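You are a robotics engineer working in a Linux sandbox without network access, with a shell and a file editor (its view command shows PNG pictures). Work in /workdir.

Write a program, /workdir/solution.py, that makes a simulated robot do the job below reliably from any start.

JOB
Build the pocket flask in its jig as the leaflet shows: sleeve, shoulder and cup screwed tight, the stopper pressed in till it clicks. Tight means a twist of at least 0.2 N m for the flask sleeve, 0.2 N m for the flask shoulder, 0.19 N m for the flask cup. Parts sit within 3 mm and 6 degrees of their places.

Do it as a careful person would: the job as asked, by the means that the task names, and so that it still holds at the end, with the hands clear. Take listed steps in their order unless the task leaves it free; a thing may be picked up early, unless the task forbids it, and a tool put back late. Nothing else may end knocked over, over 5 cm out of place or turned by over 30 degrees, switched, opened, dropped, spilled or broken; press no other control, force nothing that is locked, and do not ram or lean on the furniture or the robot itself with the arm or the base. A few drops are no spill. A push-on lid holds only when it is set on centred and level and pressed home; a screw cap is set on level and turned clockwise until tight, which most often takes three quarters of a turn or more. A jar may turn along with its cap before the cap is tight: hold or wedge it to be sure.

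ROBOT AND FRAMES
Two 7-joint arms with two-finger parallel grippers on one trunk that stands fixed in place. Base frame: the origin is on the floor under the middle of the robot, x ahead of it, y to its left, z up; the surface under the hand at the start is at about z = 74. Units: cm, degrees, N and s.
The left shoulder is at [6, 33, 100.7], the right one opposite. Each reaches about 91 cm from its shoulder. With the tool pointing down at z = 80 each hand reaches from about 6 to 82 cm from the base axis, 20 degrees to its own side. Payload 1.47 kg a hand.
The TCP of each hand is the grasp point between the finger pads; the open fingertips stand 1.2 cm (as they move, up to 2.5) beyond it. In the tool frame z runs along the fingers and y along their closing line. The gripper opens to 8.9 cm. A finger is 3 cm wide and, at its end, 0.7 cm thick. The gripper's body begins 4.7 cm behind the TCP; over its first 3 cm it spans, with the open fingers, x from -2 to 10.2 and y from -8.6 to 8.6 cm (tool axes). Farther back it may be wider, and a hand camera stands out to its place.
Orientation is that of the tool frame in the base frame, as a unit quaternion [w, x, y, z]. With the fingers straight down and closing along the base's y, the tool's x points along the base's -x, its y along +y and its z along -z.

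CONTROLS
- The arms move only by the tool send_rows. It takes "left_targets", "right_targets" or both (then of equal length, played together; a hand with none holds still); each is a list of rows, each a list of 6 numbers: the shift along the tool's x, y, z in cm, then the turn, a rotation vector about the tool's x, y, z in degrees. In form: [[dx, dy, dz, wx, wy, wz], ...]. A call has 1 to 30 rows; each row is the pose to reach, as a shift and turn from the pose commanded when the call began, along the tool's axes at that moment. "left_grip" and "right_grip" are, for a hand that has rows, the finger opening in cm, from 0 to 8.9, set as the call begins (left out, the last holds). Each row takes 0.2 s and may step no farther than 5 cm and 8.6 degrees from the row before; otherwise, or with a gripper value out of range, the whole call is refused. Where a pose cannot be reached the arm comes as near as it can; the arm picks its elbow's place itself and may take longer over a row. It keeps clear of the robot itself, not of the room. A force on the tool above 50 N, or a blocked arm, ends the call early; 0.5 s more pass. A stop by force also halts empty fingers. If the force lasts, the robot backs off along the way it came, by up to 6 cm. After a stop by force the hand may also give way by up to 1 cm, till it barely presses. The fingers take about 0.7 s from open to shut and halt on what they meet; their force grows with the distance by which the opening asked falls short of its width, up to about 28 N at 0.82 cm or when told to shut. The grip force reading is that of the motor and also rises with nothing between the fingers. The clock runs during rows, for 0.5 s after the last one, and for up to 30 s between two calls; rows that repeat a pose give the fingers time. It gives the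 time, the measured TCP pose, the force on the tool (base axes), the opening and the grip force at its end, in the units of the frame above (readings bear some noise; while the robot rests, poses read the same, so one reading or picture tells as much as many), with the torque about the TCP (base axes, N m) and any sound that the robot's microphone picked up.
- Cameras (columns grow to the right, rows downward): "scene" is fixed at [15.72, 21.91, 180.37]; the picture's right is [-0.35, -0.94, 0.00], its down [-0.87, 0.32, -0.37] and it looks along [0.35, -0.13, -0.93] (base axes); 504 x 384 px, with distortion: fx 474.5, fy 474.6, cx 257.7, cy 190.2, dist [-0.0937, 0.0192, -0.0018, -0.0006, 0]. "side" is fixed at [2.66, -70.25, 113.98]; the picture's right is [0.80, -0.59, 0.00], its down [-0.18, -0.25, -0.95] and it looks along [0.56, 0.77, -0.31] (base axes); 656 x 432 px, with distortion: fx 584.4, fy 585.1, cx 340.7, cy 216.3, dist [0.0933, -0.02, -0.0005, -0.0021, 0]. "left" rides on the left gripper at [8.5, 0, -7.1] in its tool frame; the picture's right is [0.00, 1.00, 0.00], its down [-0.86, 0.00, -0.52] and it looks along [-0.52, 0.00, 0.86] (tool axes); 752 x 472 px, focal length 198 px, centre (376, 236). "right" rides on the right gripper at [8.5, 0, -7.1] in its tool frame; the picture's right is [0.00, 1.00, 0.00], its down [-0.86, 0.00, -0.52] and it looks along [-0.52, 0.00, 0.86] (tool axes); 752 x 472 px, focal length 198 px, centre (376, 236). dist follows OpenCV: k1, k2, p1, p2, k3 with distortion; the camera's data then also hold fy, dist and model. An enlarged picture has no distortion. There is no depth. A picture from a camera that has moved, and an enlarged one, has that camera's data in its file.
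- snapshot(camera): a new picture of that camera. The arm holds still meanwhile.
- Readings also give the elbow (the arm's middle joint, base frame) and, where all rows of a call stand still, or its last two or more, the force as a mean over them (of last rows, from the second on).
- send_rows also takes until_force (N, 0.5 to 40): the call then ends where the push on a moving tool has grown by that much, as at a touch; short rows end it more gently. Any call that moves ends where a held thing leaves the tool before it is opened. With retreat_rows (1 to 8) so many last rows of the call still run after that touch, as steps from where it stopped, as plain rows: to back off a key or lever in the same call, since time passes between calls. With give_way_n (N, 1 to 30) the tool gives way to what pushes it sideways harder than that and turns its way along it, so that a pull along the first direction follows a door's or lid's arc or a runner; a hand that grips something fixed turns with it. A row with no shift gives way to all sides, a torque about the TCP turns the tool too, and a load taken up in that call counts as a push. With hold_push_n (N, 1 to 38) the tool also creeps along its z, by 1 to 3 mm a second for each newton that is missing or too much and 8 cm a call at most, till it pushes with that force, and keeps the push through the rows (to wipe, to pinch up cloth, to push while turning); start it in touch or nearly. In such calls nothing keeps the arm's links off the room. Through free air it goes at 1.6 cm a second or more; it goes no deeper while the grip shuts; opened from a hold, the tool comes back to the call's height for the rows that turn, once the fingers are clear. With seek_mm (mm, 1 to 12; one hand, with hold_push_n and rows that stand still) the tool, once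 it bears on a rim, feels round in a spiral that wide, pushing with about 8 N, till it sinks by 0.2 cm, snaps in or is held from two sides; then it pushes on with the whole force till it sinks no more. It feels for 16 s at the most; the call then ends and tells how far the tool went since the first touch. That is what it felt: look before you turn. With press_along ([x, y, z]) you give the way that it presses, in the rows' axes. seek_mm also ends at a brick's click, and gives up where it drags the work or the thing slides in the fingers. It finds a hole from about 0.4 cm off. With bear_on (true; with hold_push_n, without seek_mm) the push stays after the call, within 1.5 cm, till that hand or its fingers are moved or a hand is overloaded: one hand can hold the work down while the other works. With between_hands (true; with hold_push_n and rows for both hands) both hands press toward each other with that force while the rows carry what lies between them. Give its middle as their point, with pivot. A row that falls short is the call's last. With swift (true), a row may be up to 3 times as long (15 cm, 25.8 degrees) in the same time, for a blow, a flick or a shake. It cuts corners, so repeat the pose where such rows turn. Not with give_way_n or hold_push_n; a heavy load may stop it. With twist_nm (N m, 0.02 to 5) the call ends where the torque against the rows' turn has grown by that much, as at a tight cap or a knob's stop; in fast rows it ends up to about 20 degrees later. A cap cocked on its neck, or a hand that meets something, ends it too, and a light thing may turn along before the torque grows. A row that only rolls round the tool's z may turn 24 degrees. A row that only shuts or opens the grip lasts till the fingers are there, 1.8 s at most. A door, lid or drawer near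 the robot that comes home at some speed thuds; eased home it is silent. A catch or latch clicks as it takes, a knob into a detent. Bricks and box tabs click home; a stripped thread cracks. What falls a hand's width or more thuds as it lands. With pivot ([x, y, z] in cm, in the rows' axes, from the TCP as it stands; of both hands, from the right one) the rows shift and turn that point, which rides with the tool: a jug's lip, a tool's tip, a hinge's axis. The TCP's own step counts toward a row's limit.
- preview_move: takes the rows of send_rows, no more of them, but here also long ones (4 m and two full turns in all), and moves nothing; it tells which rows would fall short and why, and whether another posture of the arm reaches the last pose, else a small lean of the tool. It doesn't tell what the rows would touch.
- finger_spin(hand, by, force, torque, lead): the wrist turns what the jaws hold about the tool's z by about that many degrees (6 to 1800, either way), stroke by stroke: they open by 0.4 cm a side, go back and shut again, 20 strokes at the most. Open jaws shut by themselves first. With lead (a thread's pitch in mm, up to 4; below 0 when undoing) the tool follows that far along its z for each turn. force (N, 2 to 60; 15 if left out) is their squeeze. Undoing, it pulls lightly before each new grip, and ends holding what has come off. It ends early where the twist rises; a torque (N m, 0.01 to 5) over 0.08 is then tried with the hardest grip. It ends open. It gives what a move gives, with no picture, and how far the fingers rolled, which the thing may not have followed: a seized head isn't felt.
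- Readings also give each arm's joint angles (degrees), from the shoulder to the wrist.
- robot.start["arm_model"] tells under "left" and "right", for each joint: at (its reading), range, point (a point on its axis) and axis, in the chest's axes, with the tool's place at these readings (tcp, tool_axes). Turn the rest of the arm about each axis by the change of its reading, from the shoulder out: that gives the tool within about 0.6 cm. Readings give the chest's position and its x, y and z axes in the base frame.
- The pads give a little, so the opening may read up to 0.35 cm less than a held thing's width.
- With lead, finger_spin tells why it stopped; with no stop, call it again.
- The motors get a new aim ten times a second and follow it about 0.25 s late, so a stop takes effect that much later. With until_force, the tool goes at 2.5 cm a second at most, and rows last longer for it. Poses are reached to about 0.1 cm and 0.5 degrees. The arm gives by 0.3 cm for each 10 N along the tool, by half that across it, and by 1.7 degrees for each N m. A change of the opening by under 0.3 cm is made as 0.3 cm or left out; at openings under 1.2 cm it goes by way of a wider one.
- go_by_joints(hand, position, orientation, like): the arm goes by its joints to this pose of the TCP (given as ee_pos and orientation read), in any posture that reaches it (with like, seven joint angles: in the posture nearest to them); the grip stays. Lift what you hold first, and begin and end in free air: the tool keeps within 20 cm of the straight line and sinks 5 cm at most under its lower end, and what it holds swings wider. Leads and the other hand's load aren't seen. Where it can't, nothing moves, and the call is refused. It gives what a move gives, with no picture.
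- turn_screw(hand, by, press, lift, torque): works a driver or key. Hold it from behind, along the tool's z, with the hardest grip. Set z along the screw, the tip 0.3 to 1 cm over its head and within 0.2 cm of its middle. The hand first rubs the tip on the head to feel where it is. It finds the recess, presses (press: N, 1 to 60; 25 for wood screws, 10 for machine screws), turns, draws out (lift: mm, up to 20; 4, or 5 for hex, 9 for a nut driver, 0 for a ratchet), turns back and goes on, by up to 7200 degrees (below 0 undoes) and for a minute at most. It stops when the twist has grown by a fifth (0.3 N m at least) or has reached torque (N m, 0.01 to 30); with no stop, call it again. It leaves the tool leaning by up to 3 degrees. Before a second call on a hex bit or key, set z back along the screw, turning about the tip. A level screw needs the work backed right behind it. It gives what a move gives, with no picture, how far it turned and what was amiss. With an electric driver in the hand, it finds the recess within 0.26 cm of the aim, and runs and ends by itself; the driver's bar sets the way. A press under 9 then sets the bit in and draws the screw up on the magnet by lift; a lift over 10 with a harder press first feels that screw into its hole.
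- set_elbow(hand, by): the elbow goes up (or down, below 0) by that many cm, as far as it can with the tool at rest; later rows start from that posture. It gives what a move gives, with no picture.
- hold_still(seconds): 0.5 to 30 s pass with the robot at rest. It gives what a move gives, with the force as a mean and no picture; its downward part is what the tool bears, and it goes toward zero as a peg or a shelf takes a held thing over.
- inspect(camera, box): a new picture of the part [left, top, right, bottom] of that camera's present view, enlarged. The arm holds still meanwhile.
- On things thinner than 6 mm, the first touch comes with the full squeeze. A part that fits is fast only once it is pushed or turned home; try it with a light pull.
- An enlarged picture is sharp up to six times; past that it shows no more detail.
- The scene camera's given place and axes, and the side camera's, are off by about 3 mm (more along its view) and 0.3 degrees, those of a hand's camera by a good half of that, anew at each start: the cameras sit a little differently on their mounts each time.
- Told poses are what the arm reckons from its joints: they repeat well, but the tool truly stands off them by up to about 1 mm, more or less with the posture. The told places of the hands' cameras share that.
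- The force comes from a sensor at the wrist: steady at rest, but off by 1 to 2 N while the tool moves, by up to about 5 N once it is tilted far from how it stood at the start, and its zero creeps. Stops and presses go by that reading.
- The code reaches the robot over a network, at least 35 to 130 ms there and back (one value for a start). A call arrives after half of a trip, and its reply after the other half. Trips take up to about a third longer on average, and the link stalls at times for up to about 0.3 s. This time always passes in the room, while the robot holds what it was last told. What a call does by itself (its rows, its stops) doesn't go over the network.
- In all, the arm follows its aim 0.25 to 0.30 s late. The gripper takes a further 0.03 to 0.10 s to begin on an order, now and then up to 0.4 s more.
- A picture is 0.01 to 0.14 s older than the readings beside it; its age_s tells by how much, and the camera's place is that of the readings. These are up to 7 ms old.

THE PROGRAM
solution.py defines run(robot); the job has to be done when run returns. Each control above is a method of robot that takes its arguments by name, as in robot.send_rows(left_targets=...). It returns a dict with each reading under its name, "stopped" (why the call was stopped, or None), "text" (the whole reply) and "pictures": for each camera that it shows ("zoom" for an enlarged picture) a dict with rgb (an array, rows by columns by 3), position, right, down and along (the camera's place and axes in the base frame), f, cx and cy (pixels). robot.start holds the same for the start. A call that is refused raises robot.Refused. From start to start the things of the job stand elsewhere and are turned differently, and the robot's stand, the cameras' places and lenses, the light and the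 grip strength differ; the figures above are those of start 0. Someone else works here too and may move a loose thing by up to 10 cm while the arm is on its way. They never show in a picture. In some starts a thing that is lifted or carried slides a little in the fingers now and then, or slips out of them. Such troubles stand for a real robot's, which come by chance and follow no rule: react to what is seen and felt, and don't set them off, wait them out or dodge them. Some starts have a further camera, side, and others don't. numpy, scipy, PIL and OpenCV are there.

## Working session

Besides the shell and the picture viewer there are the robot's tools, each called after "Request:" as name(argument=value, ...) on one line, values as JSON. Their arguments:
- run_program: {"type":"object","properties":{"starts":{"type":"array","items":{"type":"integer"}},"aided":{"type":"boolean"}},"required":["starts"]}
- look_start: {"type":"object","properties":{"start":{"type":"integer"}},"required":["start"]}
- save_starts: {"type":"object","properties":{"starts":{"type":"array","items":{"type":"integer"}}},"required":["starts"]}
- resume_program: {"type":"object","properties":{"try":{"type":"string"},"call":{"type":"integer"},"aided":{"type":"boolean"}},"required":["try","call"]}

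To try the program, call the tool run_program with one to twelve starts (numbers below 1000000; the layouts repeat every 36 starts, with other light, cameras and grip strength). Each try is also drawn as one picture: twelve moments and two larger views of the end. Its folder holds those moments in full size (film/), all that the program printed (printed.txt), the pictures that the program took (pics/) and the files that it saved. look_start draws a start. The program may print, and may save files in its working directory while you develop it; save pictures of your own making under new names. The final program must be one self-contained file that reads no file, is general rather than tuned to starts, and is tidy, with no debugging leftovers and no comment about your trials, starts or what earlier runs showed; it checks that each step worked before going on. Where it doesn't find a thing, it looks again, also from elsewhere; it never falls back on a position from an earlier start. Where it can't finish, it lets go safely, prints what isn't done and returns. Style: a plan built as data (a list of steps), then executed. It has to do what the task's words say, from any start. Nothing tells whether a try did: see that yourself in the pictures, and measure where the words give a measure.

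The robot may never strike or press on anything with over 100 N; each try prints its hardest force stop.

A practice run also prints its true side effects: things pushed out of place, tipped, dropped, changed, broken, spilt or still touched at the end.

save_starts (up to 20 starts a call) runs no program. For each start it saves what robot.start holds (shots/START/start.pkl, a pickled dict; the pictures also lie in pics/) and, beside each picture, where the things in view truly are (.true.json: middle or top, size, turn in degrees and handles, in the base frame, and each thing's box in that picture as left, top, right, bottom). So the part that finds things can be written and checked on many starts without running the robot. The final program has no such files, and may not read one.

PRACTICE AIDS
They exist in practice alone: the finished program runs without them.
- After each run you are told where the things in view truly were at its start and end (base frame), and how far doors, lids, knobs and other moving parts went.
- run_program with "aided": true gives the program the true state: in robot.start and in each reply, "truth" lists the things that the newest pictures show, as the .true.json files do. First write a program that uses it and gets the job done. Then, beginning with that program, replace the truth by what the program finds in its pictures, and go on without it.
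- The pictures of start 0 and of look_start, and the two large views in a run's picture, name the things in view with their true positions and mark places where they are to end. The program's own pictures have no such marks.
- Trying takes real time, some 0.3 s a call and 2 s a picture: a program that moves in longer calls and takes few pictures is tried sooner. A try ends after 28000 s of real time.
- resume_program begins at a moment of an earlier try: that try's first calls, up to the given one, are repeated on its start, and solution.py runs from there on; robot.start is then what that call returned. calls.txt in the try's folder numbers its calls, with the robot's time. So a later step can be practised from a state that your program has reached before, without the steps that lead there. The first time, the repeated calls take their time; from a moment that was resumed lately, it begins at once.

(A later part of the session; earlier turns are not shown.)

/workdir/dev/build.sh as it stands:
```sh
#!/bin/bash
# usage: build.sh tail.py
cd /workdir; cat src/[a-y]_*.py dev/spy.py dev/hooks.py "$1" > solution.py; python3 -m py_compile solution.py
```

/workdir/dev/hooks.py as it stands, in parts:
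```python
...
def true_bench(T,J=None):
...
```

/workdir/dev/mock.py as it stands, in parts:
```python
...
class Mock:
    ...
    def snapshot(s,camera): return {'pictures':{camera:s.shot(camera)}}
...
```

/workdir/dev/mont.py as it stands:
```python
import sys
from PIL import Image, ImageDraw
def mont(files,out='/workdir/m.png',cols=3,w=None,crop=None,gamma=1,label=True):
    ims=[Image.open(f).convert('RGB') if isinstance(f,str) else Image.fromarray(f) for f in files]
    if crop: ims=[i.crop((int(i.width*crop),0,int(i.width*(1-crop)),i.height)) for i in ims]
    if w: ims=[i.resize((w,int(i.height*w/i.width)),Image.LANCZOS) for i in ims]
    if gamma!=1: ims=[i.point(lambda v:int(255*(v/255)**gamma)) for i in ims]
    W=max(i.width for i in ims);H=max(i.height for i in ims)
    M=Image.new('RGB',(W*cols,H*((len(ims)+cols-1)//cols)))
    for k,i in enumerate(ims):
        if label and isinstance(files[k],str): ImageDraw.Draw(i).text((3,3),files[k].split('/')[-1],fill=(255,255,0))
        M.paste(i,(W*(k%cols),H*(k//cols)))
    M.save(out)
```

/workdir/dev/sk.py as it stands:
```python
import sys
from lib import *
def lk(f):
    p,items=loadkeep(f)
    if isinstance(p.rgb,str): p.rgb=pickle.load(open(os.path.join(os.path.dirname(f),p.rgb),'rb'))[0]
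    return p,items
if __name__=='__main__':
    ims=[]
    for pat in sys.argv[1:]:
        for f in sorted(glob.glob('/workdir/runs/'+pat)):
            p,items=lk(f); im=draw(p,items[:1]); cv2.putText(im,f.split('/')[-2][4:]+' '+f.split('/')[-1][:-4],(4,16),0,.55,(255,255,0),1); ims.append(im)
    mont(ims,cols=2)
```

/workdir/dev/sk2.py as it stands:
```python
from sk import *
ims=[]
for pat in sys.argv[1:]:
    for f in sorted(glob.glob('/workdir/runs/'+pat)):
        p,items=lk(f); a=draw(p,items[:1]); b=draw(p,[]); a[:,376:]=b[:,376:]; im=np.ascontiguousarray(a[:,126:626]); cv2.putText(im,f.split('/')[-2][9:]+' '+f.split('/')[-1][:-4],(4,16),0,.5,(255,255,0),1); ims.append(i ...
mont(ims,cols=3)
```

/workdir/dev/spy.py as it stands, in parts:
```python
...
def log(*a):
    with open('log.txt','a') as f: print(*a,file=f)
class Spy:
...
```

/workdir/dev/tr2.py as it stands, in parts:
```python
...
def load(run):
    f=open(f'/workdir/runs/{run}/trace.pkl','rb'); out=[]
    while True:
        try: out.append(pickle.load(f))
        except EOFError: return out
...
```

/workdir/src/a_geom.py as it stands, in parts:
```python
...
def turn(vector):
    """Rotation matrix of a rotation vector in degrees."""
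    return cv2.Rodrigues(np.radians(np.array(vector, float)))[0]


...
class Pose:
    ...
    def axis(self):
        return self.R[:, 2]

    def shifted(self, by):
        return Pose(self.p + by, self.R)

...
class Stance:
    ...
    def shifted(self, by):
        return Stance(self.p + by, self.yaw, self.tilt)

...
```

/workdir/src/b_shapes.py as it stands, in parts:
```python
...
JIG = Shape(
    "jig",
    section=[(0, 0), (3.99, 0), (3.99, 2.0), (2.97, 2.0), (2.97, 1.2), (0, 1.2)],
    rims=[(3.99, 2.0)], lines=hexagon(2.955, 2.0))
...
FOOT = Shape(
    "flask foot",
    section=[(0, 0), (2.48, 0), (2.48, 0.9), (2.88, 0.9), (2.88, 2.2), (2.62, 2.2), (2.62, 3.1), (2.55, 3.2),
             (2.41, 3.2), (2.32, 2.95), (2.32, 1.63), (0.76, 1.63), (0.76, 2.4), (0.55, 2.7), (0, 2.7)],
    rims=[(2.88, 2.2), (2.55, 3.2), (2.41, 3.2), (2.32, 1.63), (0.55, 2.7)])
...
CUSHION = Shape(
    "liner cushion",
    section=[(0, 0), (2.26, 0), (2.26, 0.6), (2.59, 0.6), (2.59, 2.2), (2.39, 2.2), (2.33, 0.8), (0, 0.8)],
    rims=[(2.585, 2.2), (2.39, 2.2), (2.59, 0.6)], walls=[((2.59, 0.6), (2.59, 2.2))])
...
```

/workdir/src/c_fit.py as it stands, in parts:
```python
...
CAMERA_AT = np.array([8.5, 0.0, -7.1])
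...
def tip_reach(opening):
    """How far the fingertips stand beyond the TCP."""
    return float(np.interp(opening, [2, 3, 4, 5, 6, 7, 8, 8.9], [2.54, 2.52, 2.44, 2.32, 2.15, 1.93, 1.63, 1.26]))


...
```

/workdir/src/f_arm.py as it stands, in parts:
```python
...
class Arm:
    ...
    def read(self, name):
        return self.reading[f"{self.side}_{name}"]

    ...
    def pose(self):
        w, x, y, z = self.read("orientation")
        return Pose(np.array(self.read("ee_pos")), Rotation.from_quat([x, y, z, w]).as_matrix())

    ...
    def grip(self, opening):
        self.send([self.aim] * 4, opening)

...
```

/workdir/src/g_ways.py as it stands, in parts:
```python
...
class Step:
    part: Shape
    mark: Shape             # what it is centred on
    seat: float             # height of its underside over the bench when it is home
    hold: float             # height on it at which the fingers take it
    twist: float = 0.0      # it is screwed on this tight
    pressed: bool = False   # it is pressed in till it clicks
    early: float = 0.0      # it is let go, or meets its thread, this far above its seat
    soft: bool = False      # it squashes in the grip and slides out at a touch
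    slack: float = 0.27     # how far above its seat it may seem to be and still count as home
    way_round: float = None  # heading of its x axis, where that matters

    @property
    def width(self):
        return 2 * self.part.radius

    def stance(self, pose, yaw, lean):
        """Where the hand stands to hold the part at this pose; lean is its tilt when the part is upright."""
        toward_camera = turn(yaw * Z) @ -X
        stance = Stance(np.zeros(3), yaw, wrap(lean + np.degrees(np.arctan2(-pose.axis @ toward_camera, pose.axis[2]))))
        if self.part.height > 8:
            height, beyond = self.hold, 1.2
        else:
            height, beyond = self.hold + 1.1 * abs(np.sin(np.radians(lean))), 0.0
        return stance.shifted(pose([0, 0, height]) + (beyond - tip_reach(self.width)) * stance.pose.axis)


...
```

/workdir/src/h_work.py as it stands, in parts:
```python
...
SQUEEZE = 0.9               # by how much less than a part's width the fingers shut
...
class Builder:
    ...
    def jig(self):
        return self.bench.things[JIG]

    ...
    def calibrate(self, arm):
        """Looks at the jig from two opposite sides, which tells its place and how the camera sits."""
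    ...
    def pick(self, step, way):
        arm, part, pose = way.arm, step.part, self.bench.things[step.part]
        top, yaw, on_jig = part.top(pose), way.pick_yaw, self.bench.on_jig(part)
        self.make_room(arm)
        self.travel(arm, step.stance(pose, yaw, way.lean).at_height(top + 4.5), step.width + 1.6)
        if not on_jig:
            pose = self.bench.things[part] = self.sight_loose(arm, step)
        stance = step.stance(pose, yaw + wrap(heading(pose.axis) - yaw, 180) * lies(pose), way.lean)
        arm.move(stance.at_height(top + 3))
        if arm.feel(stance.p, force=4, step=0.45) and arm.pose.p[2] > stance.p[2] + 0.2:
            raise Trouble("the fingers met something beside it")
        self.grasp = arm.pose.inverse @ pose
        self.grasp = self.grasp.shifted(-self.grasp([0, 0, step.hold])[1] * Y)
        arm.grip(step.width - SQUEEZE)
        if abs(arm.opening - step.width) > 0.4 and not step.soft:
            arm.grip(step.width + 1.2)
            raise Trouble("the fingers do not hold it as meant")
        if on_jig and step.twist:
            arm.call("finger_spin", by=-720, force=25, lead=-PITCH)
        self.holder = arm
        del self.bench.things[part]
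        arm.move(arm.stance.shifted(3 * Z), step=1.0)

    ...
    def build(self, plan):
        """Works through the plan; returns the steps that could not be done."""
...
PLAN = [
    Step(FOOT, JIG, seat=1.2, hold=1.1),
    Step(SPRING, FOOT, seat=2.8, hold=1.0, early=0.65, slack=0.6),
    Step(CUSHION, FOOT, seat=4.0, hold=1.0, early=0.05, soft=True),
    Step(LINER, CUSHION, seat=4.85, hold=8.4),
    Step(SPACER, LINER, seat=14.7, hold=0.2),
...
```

```bash
cd /workdir; python3 - <<'E'
import re
p='src/g_ways.py'; s=open(p).read()
s=s.replace("""    soft: bool = False      # it squashes in the grip and slides out at a touch
""","""    soft: bool = False      # it squashes in the grip and slides out at a touch
    wall: float = 0.0       # it is taken by its wall, so that it stays round; the fingers then stand this far apart
""")
s=s.replace("""        return 2 * self.part.radius

    def stance(""","""        return self.wall or 2 * self.part.radius

    @property
    def offset(self):
        \"\"\"How far the middle between the fingers lies from the part's axis.\"\"\"
        return self.part.radius - self.width / 2

    def stance(""")
s=s.replace("""        return stance.shifted(pose([0, 0, height]) + (beyond - tip_reach(self.width)) * stance.pose.axis)
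""","""        return stance.shifted(pose([0, 0, height]) + stance.pose.R @ [0, self.offset, beyond - tip_reach(self.width)])
""")
open(p,'w').write(s)
p='src/h_work.py'; s=open(p).read()
s=s.replace("self.grasp.shifted(-self.grasp([0, 0, step.hold])[1] * Y)","self.grasp.shifted(-(self.grasp([0, 0, step.hold])[1] + step.offset) * Y)")
s=s.replace("Step(CUSHION, FOOT, seat=4.0, hold=1.0, early=0.05, soft=True)","Step(CUSHION, FOOT, seat=4.0, hold=1.1, wall=0.75)")
s=s.replace("""        arm.grip(step.width - SQUEEZE)
""","""        arm.grip(step.width - SQUEEZE)
        self.note("grip", arm.opening, arm.read("grip_force"), arm.force)
""")
open(p,'w').write(s)
E
cat > dev/e6.py <<'E'
def _survey(s):
    s.robot.snapshot(camera='scene')
    b=true_bench(s.robot.truth,s.jig.p if JIG in s.bench.things else None)
    for S in s.built:
        if S in s.bench.things: b.things[S]=s.bench.things[S]
    s.bench=b; s.arms[0].outermost=b.wall-13.5
Builder.survey=_survey
Builder.probe=lambda *a:None
def run(robot):
    robot=_spy[0]=Spy(robot); b=Builder(robot)
    b.survey()
    for arm in b.arms[::-1]: b.calibrate(arm); b.note('cal',arm.axis,arm.mount-CAMERA_AT)
    log('LEFT',[s.part.name for s in b.build(PLAN[:3])])
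    for k in range(2):
        if CUSHION in b.built: b.built.remove(CUSHION); b.build(PLAN[2:3])
E
dev/build.sh dev/e6.py; cat dev/mock.py | head -60; python3 dev/mock.py 7 10 2>&1 | tail -20
```

```text
# ideal robot with stubbed sight: exercises the logic and watches elbows, wrists and clearances
import sys,os,pickle,json,glob,time,numpy as np
os.makedirs('/tmp/mock',exist_ok=True); os.chdir('/tmp/mock')
G={}; exec(compile(open('/workdir/solution.py').read(),'solution.py','exec'),G); globals().update({k:v for k,v in G.items() if k[0]!='_'})
def truth(s):
    T={}
    for f in sorted(glob.glob(f'/workdir/shots/{s}/pics/*.true.json')):
        for t in json.load(open(f))['things']: T[t['name']]=t
    return T
class Mock:
    class Refused(Exception): pass
    def __init__(s,n):
        s.start=pickle.load(open(f'/workdir/shots/{n}/start.pkl','rb')); s.T=truth(n); s.start['truth']=list(s.T.values()); s.r={k:v for k,v in s.start.items() if k!='pictures'}
        s.arm={h:Arm(s,h) for h in('left','right')}; s.pose={h:a.pose for h,a in s.arm.items()}; s.j={h:np.array(s.start[h+'_joint angles']) for h in s.arm}
        s.rows=0; s.swings=0; s.worst=dict(elbow=-99,q6=99,margin=99,miss=0,gap=99); s.where={}; s.n=0
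        s.wall=s.T['carrying ring']['centre'][1]+24.6+54
    def out(s,**k):
        s.n+=1
        for h,p in s.pose.items():
            x,y,z,w=Rotation.from_matrix(p.R).as_quat(); s.r[h+'_ee_pos']=p.p.tolist(); s.r[h+'_orientation']=[w,x,y,z]; s.r[h+'_joint angles']=s.j[h].tolist()
        return {**s.r,'stopped':None,**k}
    def bad(s,key,v,sign):
        if sign*v>sign*s.worst[key]:
            s.worst[key]=round(float(v),1); f=sys._getframe(2); names=[]
            while f:
                if f.f_code.co_filename=='solution.py' and f.f_code.co_name not in('call','send','follow','move','run','build','fit'): names.append(f.f_code.co_name)
                if 'step' in f.f_locals and hasattr(f.f_locals['step'],'part'): part=f.f_locals['step'].part.name.split()[-1]; names.append('') if 0 else None; s.part=part
                f=f.f_back
            s.where[key]=getattr(s,'part','')+':'+'/'.join(names[:2])
    def send_rows(s,**k):
        h='left' if 'left_targets' in k else 'right'; p0=s.pose[h]; rows=k[h+'_targets']; assert 1<=len(rows)<=30; last=p0; c=s.arm[h].chain
        o='right' if h=='left' else 'left'
        for r in rows:
            p=p0@Pose(np.array(r[:3]),turn(r[3:])); d=last.inverse@p
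            assert np.linalg.norm(d.p)<=5 and np.linalg.norm(Rotation.from_matrix(d.R).as_rotvec(degrees=True))<=8.6,('row too long',d.p)
            last=p; j=s.j[h]=c.track(s.j[h],p); t,pts,_=c.forward(j); s.rows+=1
            if h=='left': s.bad('elbow',pts[3][1]-s.wall,1)
            s.bad('q6',abs(j[5]),-1); s.bad('margin',np.minimum(j-c.range[:,0],c.range[:,1]-j).min(),-1); s.bad('miss',np.linalg.norm(t.p-p.p),1)
            A=p(HB[:,:3]); B=s.pose[o](HB[:,:3]); s.bad('gap',(np.linalg.norm(A[:,None]-B,axis=-1)-HB[:,3]-HB[:,3:]).min(),-1)
        s.pose[h]=last
        if h+'_grip' in k:
            g=k[h+'_grip']; s.r[h+'_gripper_width']=g+.9 if all(np.allclose(r,0,atol=1e-6) for r in rows) and g<s.r[h+'_gripper_width']-2 else g
        return s.out(**({'heard':'snap'} if k.get('hold_push_n',0)>20 else {}))
    def go_by_joints(s,hand,position,orientation,like=None): s.j[hand]=np.array(like); s.swings+=1; return s.out()
    def finger_spin(s,hand,**k): return s.out(**{'stopped':'the twist at the wrist rose','fingers rolled':530})
    def shot(s,h):
        if h not in s.pose: return dict(rgb=np.zeros((8,8,3),np.uint8))
        A=CAMERA_AXES@s.pose[h].R.T; return dict(rgb=np.zeros((472,752,3),np.uint8),right=A[0],down=A[1],along=A[2],f=198,cx=376,cy=236)
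    def snapshot(s,camera): return {'pictures':{camera:s.shot(camera)}}
    def inspect(s,camera,box): assert 0<=box[0]<box[2]<=752 and 0<=box[1]<box[3]<=472,box; return {'pictures':{'zoom':s.shot(camera)}}
HB=hand_balls(6)[::12]; HB=np.r_[HB,hand_balls(6)[-5:]]
G['search']=lambda picture,shape,pose,*a,**k:(pose,1.); G['refine']=lambda pictures,shape,pose,*a,**k:Fit(pose,1.); G['keep']=lambda *a:None
if os.path.exists('/workdir/dev/mock_extra.py'): exec(open('/workdir/dev/mock_extra.py').read())
for n in map(int,sys.argv[1:]):
    open('log.txt','w'); m=Mock(n); t=time.time(); G['run'](m)
    print(n,'calls',m.n,'rows',m.rows,'swings',m.swings,'%.0fs'%(time.time()-t),' '.join(f'{k} {v}({m.where[k]})' if {'elbow':v>-13,'q6':v<12,'margin':v<5,'miss':v>.3,'gap':v<4}[k] else '' for k,v in m.worst.items()),open('log.txt').read().split('\n')[-2][:80],flush=True)
7 calls 73 rows 619 swings 0 4s       [101 0s] TRUTH after liner cushion [45.5, 20.4, 75.1] 13.0 tilt 0 [74.0, 76.2]
10 calls 75 rows 594 swings 1 5s       [103 0s] TRUTH after liner cushion [56.7, 23.6, 75.1] -125.0 tilt 0 [74.0, 76.2
```

Request:
run_program(starts=[7,10,16], aided=true)

```text
start 7: the program ran to its end; ended at 226 s after 102 calls; force stops 0; side effects: none; picture: runs/017_start7/film.png
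truly, at the start (base frame, cm): flask foot middle [68.0, 24.0, 75.6], turned -84.0 degrees; foot spring middle [42.2, -6.8, 74.8], turned -61.0 degrees; liner cushion middle [45.5, 20.4, 75.1], turned 13.0 degrees; slim glass liner middle [53.0, -5.0, 80.2], turned 84.0 degrees; spacer ring middle [42.3, 35.1, 74.6], turned 137.0 degrees; neck seal middle [51.9, -15.5, 74.4], turned -79.0 degrees; carrying ring middle [62.5, -10.6, 76.3], turned -90.0 degrees; inner beaker middle [39.2, -15.7, 75.3], turned 127.0 degrees; flask sleeve middle [59.9, 45.9, 76.9], turned 95.0 degrees; flask shoulder middle [66.7, 14.5, 76.0], turned 78.0 degrees; flask stopper middle [75.0, -11.2, 75.3], turned -92.0 degrees; flask cup middle [50.2, -24.6, 76.0], turned 169.0 degrees; temperature probe middle [45.7, -36.4, 74.7], turned 0.0 degrees; temperature probe middle [37.7, -36.4, 74.7], turned 0.0 degrees; temperature probe middle [41.7, -37.6, 74.7], turned 0.0 degrees; test flask middle [64.5, -40.0, 83.9], turned -90.0 degrees
truly, at the end (base frame, cm): flask foot middle [56.5, 14.0, 76.8], turned -90.0 degrees; foot spring middle [56.4, 14.0, 77.6], turned -68.0 degrees; liner cushion middle [56.4, 14.0, 79.1], turned 13.0 degrees; slim glass liner middle [53.0, -5.0, 80.2], turned 84.0 degrees; spacer ring middle [42.3, 35.1, 74.6], turned 137.0 degrees; neck seal middle [51.9, -15.5, 74.4], turned -79.0 degrees; carrying ring middle [62.5, -10.6, 76.3], turned -90.0 degrees; inner beaker middle [39.2, -15.7, 75.3], turned 127.0 degrees; flask sleeve middle [59.9, 45.9, 76.9], turned 95.0 degrees; flask shoulder middle [66.7, 14.5, 76.0], turned 78.0 degrees; flask stopper middle [75.0, -11.2, 75.3], turned -92.0 degrees; flask cup middle [50.2, -24.6, 76.0], turned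 169.0 degrees; test flask middle [64.5, -40.0, 83.9], turned -90.0 degrees; temperature probe middle [45.7, -36.4, 74.7], turned 0.0 degrees; temperature probe middle [49.7, -37.6, 74.7], turned 0.0 degrees; temperature probe middle [41.7, -37.6, 74.7], turned 0.0 degrees

start 10: the program ran to its end; ended at 311 s after 122 calls; force stops 0; side effects: none; picture: runs/017_start10/film.png
truly, at the start (base frame, cm): flask foot middle [46.4, 20.8, 75.6], turned -144.0 degrees; foot spring middle [37.2, 7.6, 74.8], turned 115.0 degrees; liner cushion middle [56.7, 23.6, 75.1], turned -125.0 degrees; slim glass liner middle [68.0, 17.3, 80.2], turned 24.0 degrees; spacer ring middle [58.3, 45.2, 74.6], turned 146.0 degrees; neck seal middle [66.2, 4.0, 74.4], turned 159.0 degrees; carrying ring middle [62.5, -10.6, 76.3], turned -90.0 degrees; inner beaker middle [51.6, -16.7, 75.3], turned -135.0 degrees; flask sleeve middle [43.3, 48.0, 76.9], turned -58.0 degrees; flask shoulder middle [53.9, 2.2, 76.0], turned -166.0 degrees; flask stopper middle [43.6, 4.3, 75.3], turned -83.0 degrees; flask cup middle [46.0, 11.1, 76.0], turned -176.0 degrees; temperature probe middle [45.7, -36.4, 74.7], turned 0.0 degrees; temperature probe middle [37.7, -36.4, 74.7], turned 0.0 degrees; temperature probe middle [41.7, -37.6, 74.7], turned 0.0 degrees; temperature probe middle [53.7, -36.4, 74.7], turned 0.0 degrees
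truly, at the end (base frame, cm): flask foot middle [56.5, 14.0, 76.8], turned -150.0 degrees; foot spring middle [56.5, 14.0, 77.6], turned 108.0 degrees; liner cushion middle [56.5, 14.0, 79.1], turned -136.0 degrees; slim glass liner middle [68.0, 17.3, 80.2], turned 24.0 degrees; spacer ring middle [58.3, 45.2, 74.6], turned 146.0 degrees; neck seal middle [66.2, 4.0, 74.4], turned 159.0 degrees; carrying ring middle [62.5, -10.6, 76.3], turned -90.0 degrees; inner beaker middle [51.6, -16.7, 75.3], turned -135.0 degrees; flask sleeve middle [43.3, 48.0, 76.9], turned -58.0 degrees; flask shoulder middle [53.9, 2.2, 76.0], turned -166.0 degrees; flask stopper middle [43.6, 4.3, 75.3], turned -83.0 degrees; flask cup middle [46.0, 11.1, 76.0], turned -176.0 degrees; test flask middle [64.5, -40.0, 83.9], turned -90.0 degrees; temperature probe middle [45.7, -36.4, 74.7], turned 0.0 degrees; temperature probe middle [49.7, -37.6, 74.7], turned 0.0 degrees; temperature probe middle [41.7, -37.6, 74.7], turned 0.0 degrees
liner cushion: it sits askew

start 16: the program ran to its end; ended at 244 s after 104 calls; force stops 0; side effects: none; picture: runs/017_start16/film.png
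truly, at the start (base frame, cm): flask foot middle [82.9, 34.7, 75.6], turned 72.0 degrees; foot spring middle [51.3, -23.1, 74.8], turned -100.0 degrees; liner cushion middle [59.7, -2.7, 75.1], turned 49.0 degrees; slim glass liner middle [52.7, 7.7, 80.2], turned 101.0 degrees; spacer ring middle [66.6, 17.5, 74.6], turned -168.0 degrees; neck seal middle [53.6, 38.2, 74.4], turned -114.0 degrees; carrying ring middle [72.5, -15.6, 76.3], turned -90.0 degrees; inner beaker middle [79.6, 9.1, 75.3], turned -157.0 degrees; flask sleeve middle [67.8, 35.7, 76.9], turned -46.0 degrees; flask shoulder middle [62.9, -16.7, 76.0], turned -129.0 degrees; flask stopper middle [55.0, -29.5, 75.3], turned 155.0 degrees; flask cup middle [73.8, -26.0, 76.0], turned -158.0 degrees; temperature probe middle [47.7, -41.4, 74.7], turned 0.0 degrees; temperature probe middle [51.7, -42.6, 74.7], turned 0.0 degrees; temperature probe middle [55.7, -41.4, 74.7], turned 0.0 degrees; temperature probe middle [59.7, -42.6, 74.7], turned 0.0 degrees
truly, at the end (base frame, cm): flask foot middle [66.5, 9.0, 76.8], turned 90.0 degrees; foot spring middle [66.6, 9.0, 77.6], turned -162.0 degrees; liner cushion middle [66.6, 9.0, 79.1], turned 49.0 degrees; slim glass liner middle [52.7, 7.7, 80.2], turned 101.0 degrees; spacer ring middle [66.6, 17.5, 74.6], turned -168.0 degrees; neck seal middle [53.6, 38.2, 74.4], turned -114.0 degrees; carrying ring middle [72.5, -15.6, 76.3], turned -90.0 degrees; inner beaker middle [79.6, 9.1, 75.3], turned -157.0 degrees; flask sleeve middle [67.8, 35.7, 76.9], turned -46.0 degrees; flask shoulder middle [62.9, -16.7, 76.0], turned -129.0 degrees; flask stopper middle [55.0, -29.5, 75.3], turned 155.0 degrees; flask cup middle [73.8, -26.0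, 76.0], turned -158.0 degrees; temperature probe middle [47.7, -41.4, 74.7], turned 0.0 degrees; leaflet middle [98.9, 7.7, 87.3], turned -87.0 degrees; temperature probe middle [51.7, -42.6, 74.7], turned 0.0 degrees; temperature probe middle [55.7, -41.4, 74.7], turned 0.0 degrees
```

```bash
cd /workdir; for r in runs/017_*; do echo "== $r"; cat $r/log.txt | awk '/TRUTH after foot spring/{print; f=1; next} f' | cut -c1-130; done; python3 dev/sk2.py '017_start10/k*cushion*held*' '017_start16/k015*' '017_start7/k015*'
```

```text
== runs/017_start10
 [53 140s] TRUTH after foot spring [56.5, 14.0, 77.6] 108.0 tilt 0 [76.8, 78.4]
 [53 140s] way liner cushion left [ 0.581  0.    50.    50.   ]
    fit k014_057_liner_cushion_sight_loose moved [0.051 0.012 0.   ] tilt 0.0 yaw -125.0 match 1.00
 [60 165s] grip 0.75 28.0 [0.19 0.34 0.72]
    fit k015_064_liner_cushion_sight_held moved [ 0.037 -0.022 -0.115] tilt 0.0 yaw -124.8 match 0.46
    fit k016_064_liner_cushion_sight_held moved [-0.056 -0.004  0.119] tilt 0.0 yaw -124.8 match 0.89
    fit k017_065_flask_foot_sight_mark moved [-0.025  0.014  0.   ] tilt 0.0 yaw -120.3 match 0.88
 [67 179s] put [-0.044  0.012  3.921] [-0.2  0.   0.9]
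    fit k018_070_liner_cushion_check moved [ 0.026  0.024 -0.024] tilt 0.4 yaw -124.8 match 0.97
 [70 182s] check [-0.082  0.026 -0.024] 0.4 0.97
 [71 182s] TRUTH after liner cushion [56.5, 14.0, 79.1] -128.0 tilt 0 [78.0, 80.2]
LEFT []
 [71 182s] way liner cushion left [ 0.586  0.    40.    40.   ]
 [76 193s] grip 0.72 28.5 [0.51 0.   0.15]
    fit k019_080_liner_cushion_sight_held moved [-0.124 -0.01  -0.02 ] tilt 0.0 yaw -124.7 match 0.96
    fit k020_081_flask_foot_sight_mark moved [-0.014 -0.005  0.   ] tilt 0.0 yaw -120.3 match 0.91
 [83 205s] put [-0.094  0.024  4.25 ] [ 0.2  0.1 -0.2]
 [84 223s] seek [-0.353  0.048  3.981] [0.42 0.   7.44] None
    fit k021_087_liner_cushion_check moved [ 0.051  0.103 -0.01 ] tilt 3.5 yaw -126.1 match 0.55
    fit k022_087_liner_cushion_check moved [-0.008 -0.056  0.068] tilt 0.6 yaw -126.1 match 0.95
 [87 226s] check [-0.696 -0.219  0.368] 0.6 0.95
 [88 226s] TRUTH after liner cushion [55.9, 13.8, 79.5] -140.0 tilt 0 [78.4, 80.6]
 [88 226s] TROUBLE it sits askew
 [88 226s] way liner cushion left [ 0.579  0.    40.    40.   ]
 [93 239s] grip 0.75 27.7 [0.19 0.2  0.55]
    fit k023_097_liner_cushion_sight_held moved [-0.061  0.015 -0.004] tilt 0.0 yaw -126.4 match 0.96
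    fit k024_098_flask_foot_sight_mark moved [ 0.017 -0.026  0.   ] tilt 0.0 yaw -120.3 match 0.93
 [100 251s] put [-0.122 -0.026  4.322] [0.2 0.  0.3]
 [101 269s] seek [-0.106 -0.109  3.902] [-0.02  1.96  7.92] None
    fit k025_104_liner_cushion_check moved [ 0.024 -0.013 -0.018] tilt 0.4 yaw -122.5 match 0.93
 [104 273s] check [-0.082 -0.107 -0.018] 0.4 0.93
 [105 273s] TRUTH after liner cushion [56.5, 13.9, 79.1] -138.0 tilt 0 [78.0, 80.2]
 [105 273s] way liner cushion left [ 0.586  0.    40.    40.   ]
 [110 284s] grip 0.75 27.5 [-0.04  0.11  0.35]
    fit k026_114_liner_cushion_sight_held moved [-0.105 -0.023 -0.039] tilt 0.0 yaw -122.6 match 0.97
    fit k027_115_flask_foot_sight_mark moved [ 0.019 -0.004  0.   ] tilt 0.0 yaw -120.3 match 0.85
 [117 297s] put [-0.074 -0.057  4.28 ] [0.7 0.4 0.3]
 [118 307s] seek [-0.392  0.047  4.006] [-0.87  1.18  7.52] stopped in row 5 (left hand): it sank and bears again, or is held from
    fit k028_121_liner_cushion_check moved [ 0.039  0.01  -0.007] tilt 0.5 yaw -123.8 match 0.98
 [121 310s] check [-0.119  0.015 -0.007] 0.5 0.98
 [122 310s] TRUTH after liner cushion [56.5, 14.0, 79.1] -136.0 tilt 0 [78.0, 80.2]
== runs/017_start16
 [52 135s] TRUTH after foot spring [66.5, 9.0, 77.6] -161.0 tilt 0 [76.8, 78.4]
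 [52 135s] way liner cushion right [  1.98   8.   180.   180.  ]
    fit k014_056_liner_cushion_sight_loose moved [0.036 0.03  0.   ] tilt 0.0 yaw 49.0 match 0.97
 [59 151s] grip 0.76 27.8 [-0.05  0.36  0.25]
    fit k015_063_liner_cushion_sight_held moved [-0.006  0.009 -0.083] tilt 0.0 yaw 49.5 match 0.91
    fit k016_064_flask_foot_sight_mark moved [-0.002  0.012  0.   ] tilt 0.0 yaw 120.1 match 0.91
 [66 164s] put [ 0.073 -0.002  4.287] [-0.2  0.3 -0.1]
 [67 181s] seek [-0.043 -0.203  3.906] [0.69 0.   7.47] None
    fit k017_070_liner_cushion_check moved [-0.024  0.008 -0.005] tilt 0.0 yaw 47.3 match 0.90
 [70 185s] check [-0.024 -0.092 -0.005] 0.0 0.9
 [71 185s] TRUTH after liner cushion [66.4, 8.9, 79.1] 44.0 tilt 0 [78.0, 80.2]
LEFT []
 [71 185s] way liner cushion left [ 0.689  0.    30.    30.   ]
 [77 207s] grip 0.76 28.0 [-0.22 -0.43  0.11]
    fit k018_081_liner_cushion_sight_held moved [-0.118 -0.015 -0.029] tilt 0.0 yaw 47.1 match 0.99
    fit k019_082_flask_foot_sight_mark moved [ 0.007 -0.008  0.   ] tilt 0.0 yaw 120.1 match 0.95
 [84 216s] put [-0.135 -0.071  3.96 ] [-0.2 -0.2  0. ]
    fit k020_087_liner_cushion_check moved [-0.015  0.014  0.007] tilt 0.3 yaw 47.3 match 0.98
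 [87 220s] check [-0.118 -0.081  0.007] 0.3 0.98
 [88 220s] TRUTH after liner cushion [66.4, 8.9, 79.1] 46.0 tilt 0 [78.0, 80.2]
 [88 220s] way liner cushion left [ 0.689  0.    30.    30.   ]
 [93 231s] grip 0.76 28.1 [-0.27 -0.52  0.01]
    fit k021_097_liner_cushion_sight_held moved [0.004 0.052 0.005] tilt 0.0 yaw 47.3 match 0.98
    fit k022_098_flask_foot_sight_mark moved [ 0.015 -0.01   0.   ] tilt 0.0 yaw 120.1 match 0.96
 [100 240s] put [0.    0.028 3.98 ] [-0.1 -0.4  0.3]
    fit k023_103_liner_cushion_check moved [ 0.021 -0.019 -0.023] tilt 0.3 yaw 46.8 match 0.97
 [103 243s] check [ 0.018 -0.015 -0.023] 0.3 0.97
 [104 243s] TRUTH after liner cushion [66.6, 9.0, 79.1] 49.0 tilt 0 [78.0, 80.2]
== runs/017_start7
 [52 127s] TRUTH after foot spring [56.5, 14.0, 77.6] -69.0 tilt 0 [76.8, 78.4]
 [52 127s] way liner cushion left [  0.648   0.    250.    250.   ]
    fit k014_056_liner_cushion_sight_loose moved [0.027 0.04  0.   ] tilt 0.0 yaw 13.0 match 0.96
 [59 153s] grip 0.76 27.6 [-0.4  -0.47 -0.37]
    fit k015_063_liner_cushion_sight_held moved [ 0.042  0.034 -0.008] tilt 0.0 yaw 13.5 match 0.97
    fit k016_064_flask_foot_sight_mark moved [0.027 0.006 0.   ] tilt 0.0 yaw -59.9 match 0.89
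 [66 167s] put [0.066 0.031 3.969] [-0.2 -0.3  0. ]
    fit k017_069_liner_cushion_check moved [-0.001 -0.017 -0.056] tilt 0.2 yaw 13.5 match 0.95
 [69 170s] check [ 0.049  0.036 -0.056] 0.2 0.95
 [70 170s] TRUTH after liner cushion [56.5, 14.0, 79.1] 11.0 tilt 0 [78.0, 80.2]
LEFT []
 [70 170s] way liner cushion left [ 0.586  0.    40.    40.   ]
 [75 184s] grip 0.76 27.7 [-0.51 -0.23 -0.3 ]
    fit k018_079_liner_cushion_sight_held moved [ 0.06   0.063 -0.051] tilt 0.0 yaw 13.5 match 0.99
    fit k019_080_flask_foot_sight_mark moved [ 0.019 -0.015  0.   ] tilt 0.0 yaw -59.9 match 0.92
 [82 193s] put [ 0.039 -0.016  3.947] [-0.4 -0.5  0.2]
    fit k020_085_liner_cushion_check moved [ 0.025 -0.006 -0.049] tilt 0.3 yaw 13.4 match 0.99
 [85 196s] check [ 0.02  -0.004 -0.049] 0.3 0.99
 [86 196s] TRUTH after liner cushion [56.6, 14.0, 79.1] 14.0 tilt 0 [78.0, 80.2]
 [86 196s] way liner cushion left [ 0.586  0.    40.    40.   ]
 [90 203s] grip 0.76 27.7 [-0.62 -0.01 -0.49]
    fit k021_094_liner_cushion_sight_held moved [-0.032 -0.011 -0.039] tilt 0.0 yaw 13.4 match 0.98
    fit k022_095_flask_foot_sight_mark moved [ 0.018 -0.012  0.   ] tilt 0.0 yaw -59.9 match 0.92
 [97 212s] put [-0.022 -0.014  4.265] [-0.2 -0.3 -0.4]
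 [98 222s] seek [-0.216 -0.015  3.967] [-2.41  0.51  6.97] stopped in row 5 (left hand): it sank and bears again, or is held from 
    fit k023_101_liner_cushion_check moved [ 0.023  0.018 -0.024] tilt 0.3 yaw 12.2 match 0.98
 [101 225s] check [-0.132 -0.029 -0.024] 0.3 0.98
 [102 225s] TRUTH after liner cushion [56.4, 14.0, 79.1] 13.0 tilt 0 [78.0, 80.2]
```

View /workdir/m.png

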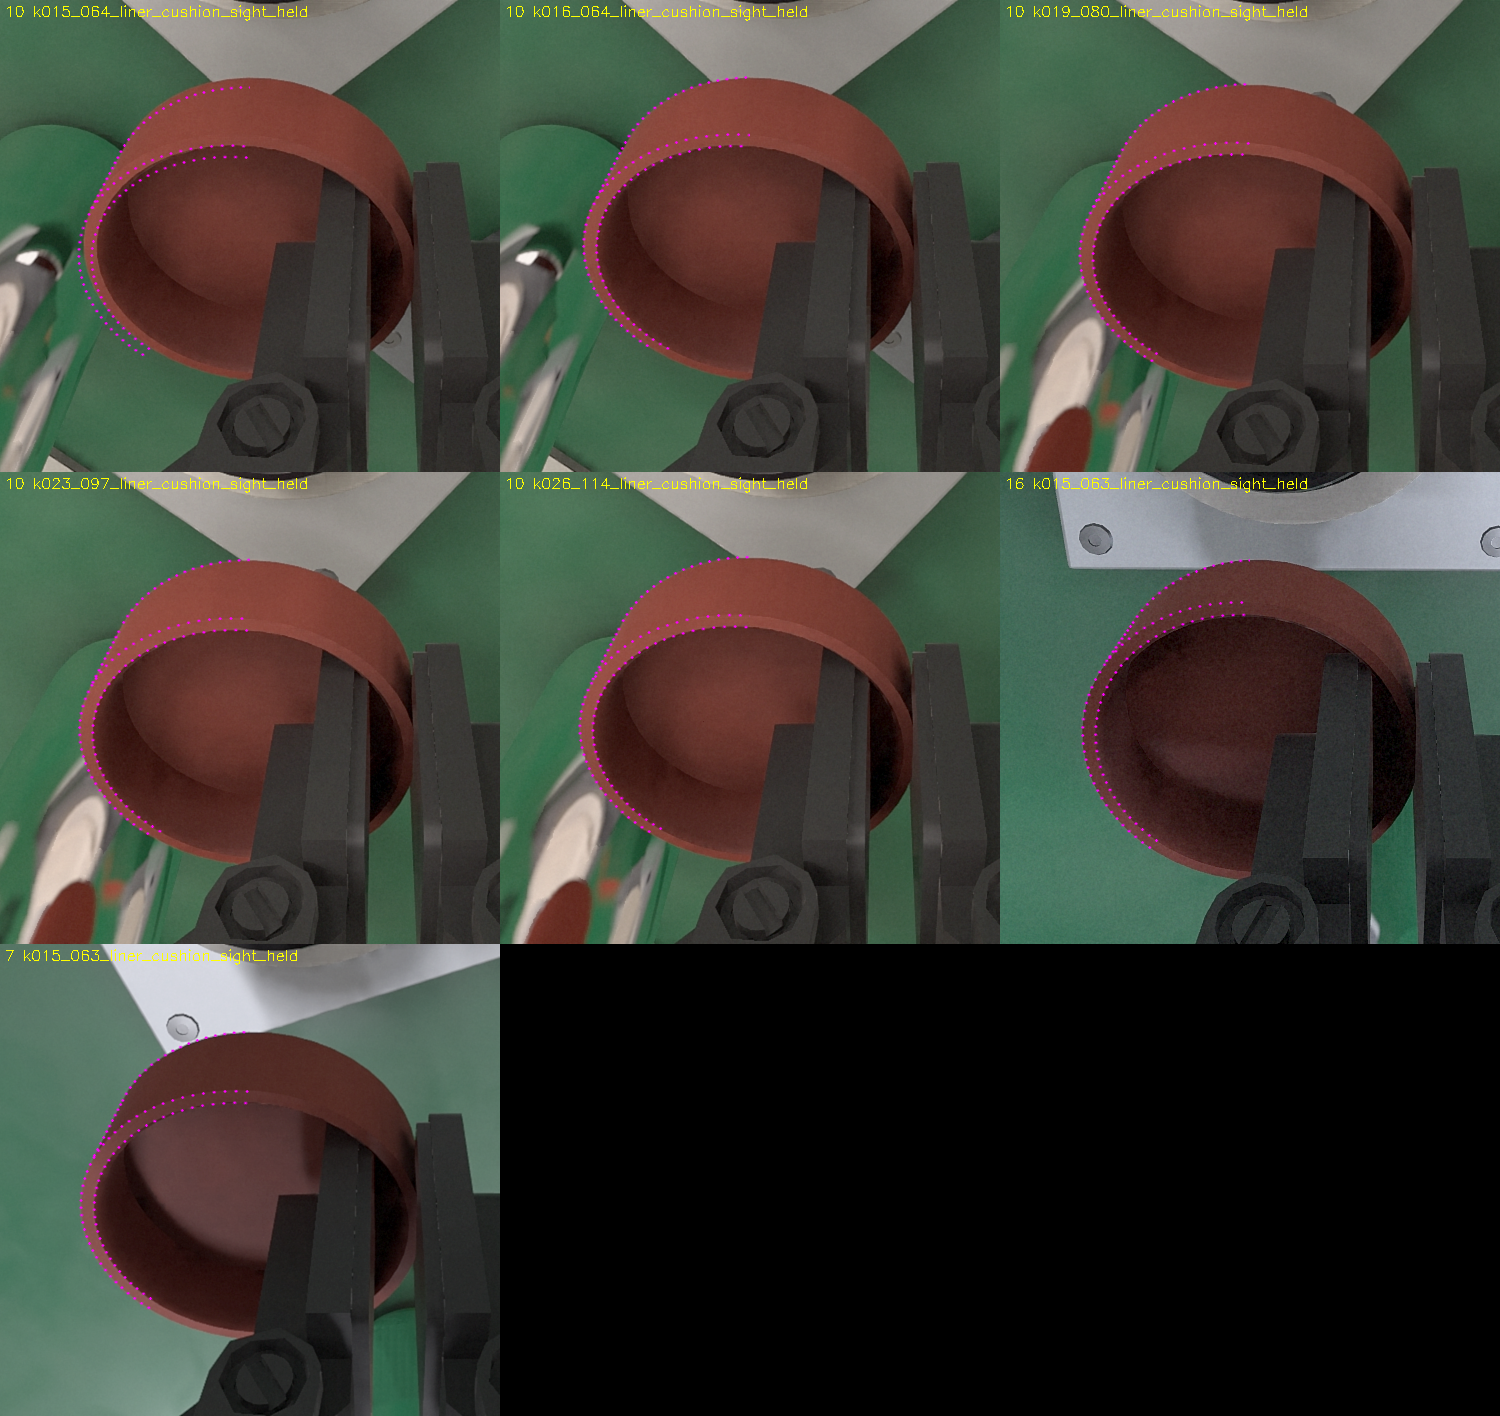

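```bash
cd /workdir; cat dev/tr2.py; python3 dev/tr2.py 017_start10 78 85 | cut -c1-260; python3 dev/tr2.py 017_start16 80 85 | cut -c1-260
```

```text
import sys,pickle,numpy as np
np.set_printoptions(precision=2,suppress=True,linewidth=220)
def load(run):
    f=open(f'/workdir/runs/{run}/trace.pkl','rb'); out=[]
    while True:
        try: out.append(pickle.load(f))
        except EOFError: return out
if __name__=='__main__':
  T=load(sys.argv[1])
  for n,name,k,d in T[int(sys.argv[2]):int(sys.argv[3])+1]:
    side=k.get('hand') or ('left' if 'left_targets' in k else 'right' if 'right_targets' in k else None)
    if not side or side+'_ee_pos' not in d: print(n,name); continue
    o={a:b for a,b in k.items() if 'targets' not in a and a not in('hand','position','orientation','like','press_along')}
    print(n,name[:9],side[0],'%.0fs'%d['time_s'],len(k.get(side+'_targets',[])),o,np.array(d[side+'_ee_pos']),'F',np.array(d[side+'_force']),'T',np.array(d[side+'_torque']),'w',d[side+'_gripper_width'],'g',d[side+'_grip_force'],(d['stopped'] or '')[:60],d.get('heard') or '')
78 send_rows l 197s 7 {} [59.25 19.2  92.13] F [0.2 0.  0.2] T [0.   0.03 0.  ] w 0.72 g 28.2  
79 send_rows l 201s 5 {'until_force': 5} [59.26 19.19 83.74] F [ 0.4  0.1 -0.3] T [-0.01  0.06  0.  ] w 0.72 g 27.8  
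80 inspect
81 inspect
82 send_rows l 203s 7 {} [55.07 15.61 82.68] F [ 0.5  0.  -0.1] T [0.   0.07 0.  ] w 0.72 g 28.2  
83 send_rows l 205s 10 {'until_force': 3.0} [55.1  15.68 81.92] F [ 0.2  0.1 -0.2] T [-0.02  0.03  0.  ] w 0.72 g 27.3 stopped in row 6 (left hand): the force on the tool changed  
84 send_rows l 223s 5 {'hold_push_n': 8, 'seek_mm': 3} [54.8  15.8  81.59] F [ 4.4 -0.5  8.7] T [-0.16 -0.23  0.14] w 0.72 g 28.0  
85 send_rows l 225s 4 {'left_grip': 1.95} [54.82 15.82 81.61] F [0.2 0.  0.1] T [-0.01  0.01  0.01] w 1.96 g 0.1  
80 send_rows l 212s 3 {'until_force': 5} [70.23 13.67 83.72] F [-0.4 -0.3 -0.1] T [ 0.05 -0.06  0.  ] w 0.76 g 27.7  
81 inspect
82 inspect
83 send_rows l 214s 7 {} [65.41 10.92 82.62] F [-0.2 -0.3 -0.3] T [ 0.05 -0.03  0.  ] w 0.76 g 28.0  
84 send_rows l 216s 9 {'until_force': 3.0} [65.32 10.83 81.63] F [-0.2 -0.2  0. ] T [ 0.06 -0.05  0.01] w 0.76 g 27.4 stopped in row 7 (left hand): the force on the tool changed  
85 send_rows l 218s 4 {'left_grip': 1.95} [65.32 10.83 81.63] F [-0.2 -0.3 -0.2] T [ 0.06 -0.04  0.01] w 1.95 g 0.2  
```

```bash
cd /workdir; cat > dev/err.py <<'E'
# how the measured pose stands off the commanded one at the end of plain calls (commanded pose followed exactly as the robot counts it)
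import sys,glob,os
from lib import *
from tr2 import load
def P(d,s):
    w,x,y,z=d[s+'_orientation']; return Pose(np.array(d[s+'_ee_pos']),Rotation.from_quat([x,y,z,w]).as_matrix())
T=load(sys.argv[1]); a,b=int(sys.argv[2]),int(sys.argv[3])
cmd={s:P(T[0][3],s) for s in('left','right')}
for n,name,k,d in T[1:]:
    s=k.get('hand') or ('left' if 'left_targets' in k else 'right' if 'right_targets' in k else None)
    if not s or s+'_ee_pos' not in d: continue
    m=P(d,s); old=cmd[s]
    if name=='send_rows' and not d['stopped'] and 'hold_push_n' not in k:
        r=k[s+'_targets'][-1]; cmd[s]=cmd[s]@Pose(np.array(r[:3]),turn(r[3:]))
        if a<=n<=b: print(n,s[0],'move',cmd[s].p-old.p,'off',m.p-cmd[s].p,Rotation.from_matrix(m.R@cmd[s].R.T).as_rotvec(degrees=True),k.get('until_force',''))
    else:
        if a<=n<=b:
            if name=='send_rows':
                r=k[s+'_targets'][-1]; print(n,s[0],'STOP asked',(cmd[s]@Pose(np.array(r[:3]),turn(r[3:]))).p-old.p,'went',m.p-old.p,(d['stopped'] or '')[:50])
            else: print(n,name)
        cmd[s]=m
E
cd dev; python3 err.py 017_start10 72 120
```

```text
72 l move [0.24 0.24 6.07] off [-0.01  0.08 -0.  ] [-0.04 -0.24  0.39] 
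73 l move [-0.01 -0.02 -6.  ] off [0.01 0.11 0.01] [ 0.05 -0.23 -0.03] 5
74 l move [-0.01 -0.02 -1.5 ] off [0.   0.11 0.02] [ 0.06 -0.26 -0.06] 
75 l move [-0.   -0.07 -1.58] off [0.01 0.1  0.03] [ 0.06 -0.26 -0.06] 4
76 l move [0. 0. 0.] off [0.01 0.1  0.02] [ 0.06 -0.26 -0.06] 
77 l move [0.01 0.   3.  ] off [-0.02  0.1  -0.06] [ 0.04 -0.27 -0.06] 
78 l move [4.25 3.57 7.48] off [-0.08  0.09  0.03] [ 0.08 -0.34 -0.14] 
79 l move [-0.03 -0.01 -8.38] off [-0.04  0.09  0.02] [ 0.09 -0.36 -0.06] 5
82 l move [-4.2  -3.54 -1.04] off [-0.03  0.05  0.  ] [ 0.09 -0.37 -0.17] 
83 l STOP asked [ 0.01  0.04 -1.41] went [-0.    0.12 -0.76] stopped in row 6 (left hand): the force on the too
84 l STOP asked [0. 0. 0.] went [-0.3   0.12 -0.33] 
85 l move [0. 0. 0.] off [0.02 0.02 0.02] [-0.11 -0.04 -0.  ] 
86 l move [ 0.   -0.    3.16] off [-0.52  0.04 -0.75] [0.4  1.38 0.12] 
89 l move [-0.06 -0.36  7.07] off [-0.33 -0.04 -0.77] [0.14 1.41 0.25] 
90 l move [ 0.14 -0.03 -5.99] off [-0.44 -0.01 -0.74] [0.08 1.42 0.28] 5
91 l move [ 0.02 -0.   -1.51] off [-0.5   0.01 -0.81] [0.42 1.32 0.32] 
92 l move [ 0.02 -0.   -1.5 ] off [-0.52  0.04 -0.75] [0.42 1.32 0.32] 4
93 l move [0. 0. 0.] off [-0.52  0.04 -0.75] [0.42 1.32 0.32] 
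94 l move [-0.07  0.02  3.  ] off [-0.43  0.07 -0.75] [0.45 1.35 0.32] 
95 l move [4.74 3.76 7.59] off [-0.22  0.01 -0.82] [0.49 1.39 0.26] 
96 l move [ 0.19 -0.07 -8.83] off [-0.47  0.01 -0.85] [0.52 1.4  0.15] 5
99 l move [-4.26 -3.48 -1.11] off [-0.45  0.03 -0.8 ] [0.47 1.5  0.26] 
100 l STOP asked [ 0.   -0.   -1.36] went [-0.47 -0.01 -1.44] stopped in row 5 (left hand): the force on the too
101 l STOP asked [0. 0. 0.] went [-0.12 -0.13 -0.45] 
102 l move [0. 0. 0.] off [-0.03  0.03  0.02] [ 0.04 -0.11  0.  ] 
103 l move [0.   0.   3.05] off [ 0.04  0.2  -0.42] [ 0.1  0.5 -0. ] 
106 l move [ 0.06 -0.04  6.49] off [ 0.06  0.12 -0.43] [ 0.35  0.47 -0.01] 
107 l move [ 0.06 -0.   -6.  ] off [ 0.03  0.2  -0.44] [ 0.41  0.46 -0.02] 5
108 l move [ 0.01 -0.01 -1.5 ] off [-0.02  0.13 -0.46] [ 0.48  0.46 -0.02] 
109 l move [ 0.06  0.06 -1.53] off [ 0.    0.11 -0.4 ] [ 0.48  0.46 -0.02] 4
110 l move [0. 0. 0.] off [ 0.    0.11 -0.4 ] [ 0.48  0.46 -0.02] 
111 l move [-0.02  0.02  3.  ] off [ 0.04  0.18 -0.45] [ 0.55  0.52 -0.02] 
112 l move [4.11 3.57 7.51] off [ 0.08  0.1  -0.51] [ 0.28  0.19 -0.14] 
113 l move [ 0.06 -0.06 -8.41] off [-0.04  0.2  -0.49] [ 0.25  0.12 -0.17] 5
116 l move [-4.15 -3.53 -1.  ] off [-0.05  0.23 -0.42] [ 0.11  0.58 -0.17] 
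117 l STOP asked [ 0.08 -0.04 -1.44] went [ 0.03  0.14 -1.18] stopped in row 6 (left hand): the force on the too
118 l STOP asked [0. 0. 0.] went [-0.4   0.16 -0.33] stopped in row 5 (left hand): it sank and bears ag
119 l move [0. 0. 0.] off [0.01 0.   0.  ] [0. 0. 0.] 
120 l move [0.   0.   3.11] off [-0.02 -0.01  0.05] [-0.09  0.04 -0.1 ] 
```

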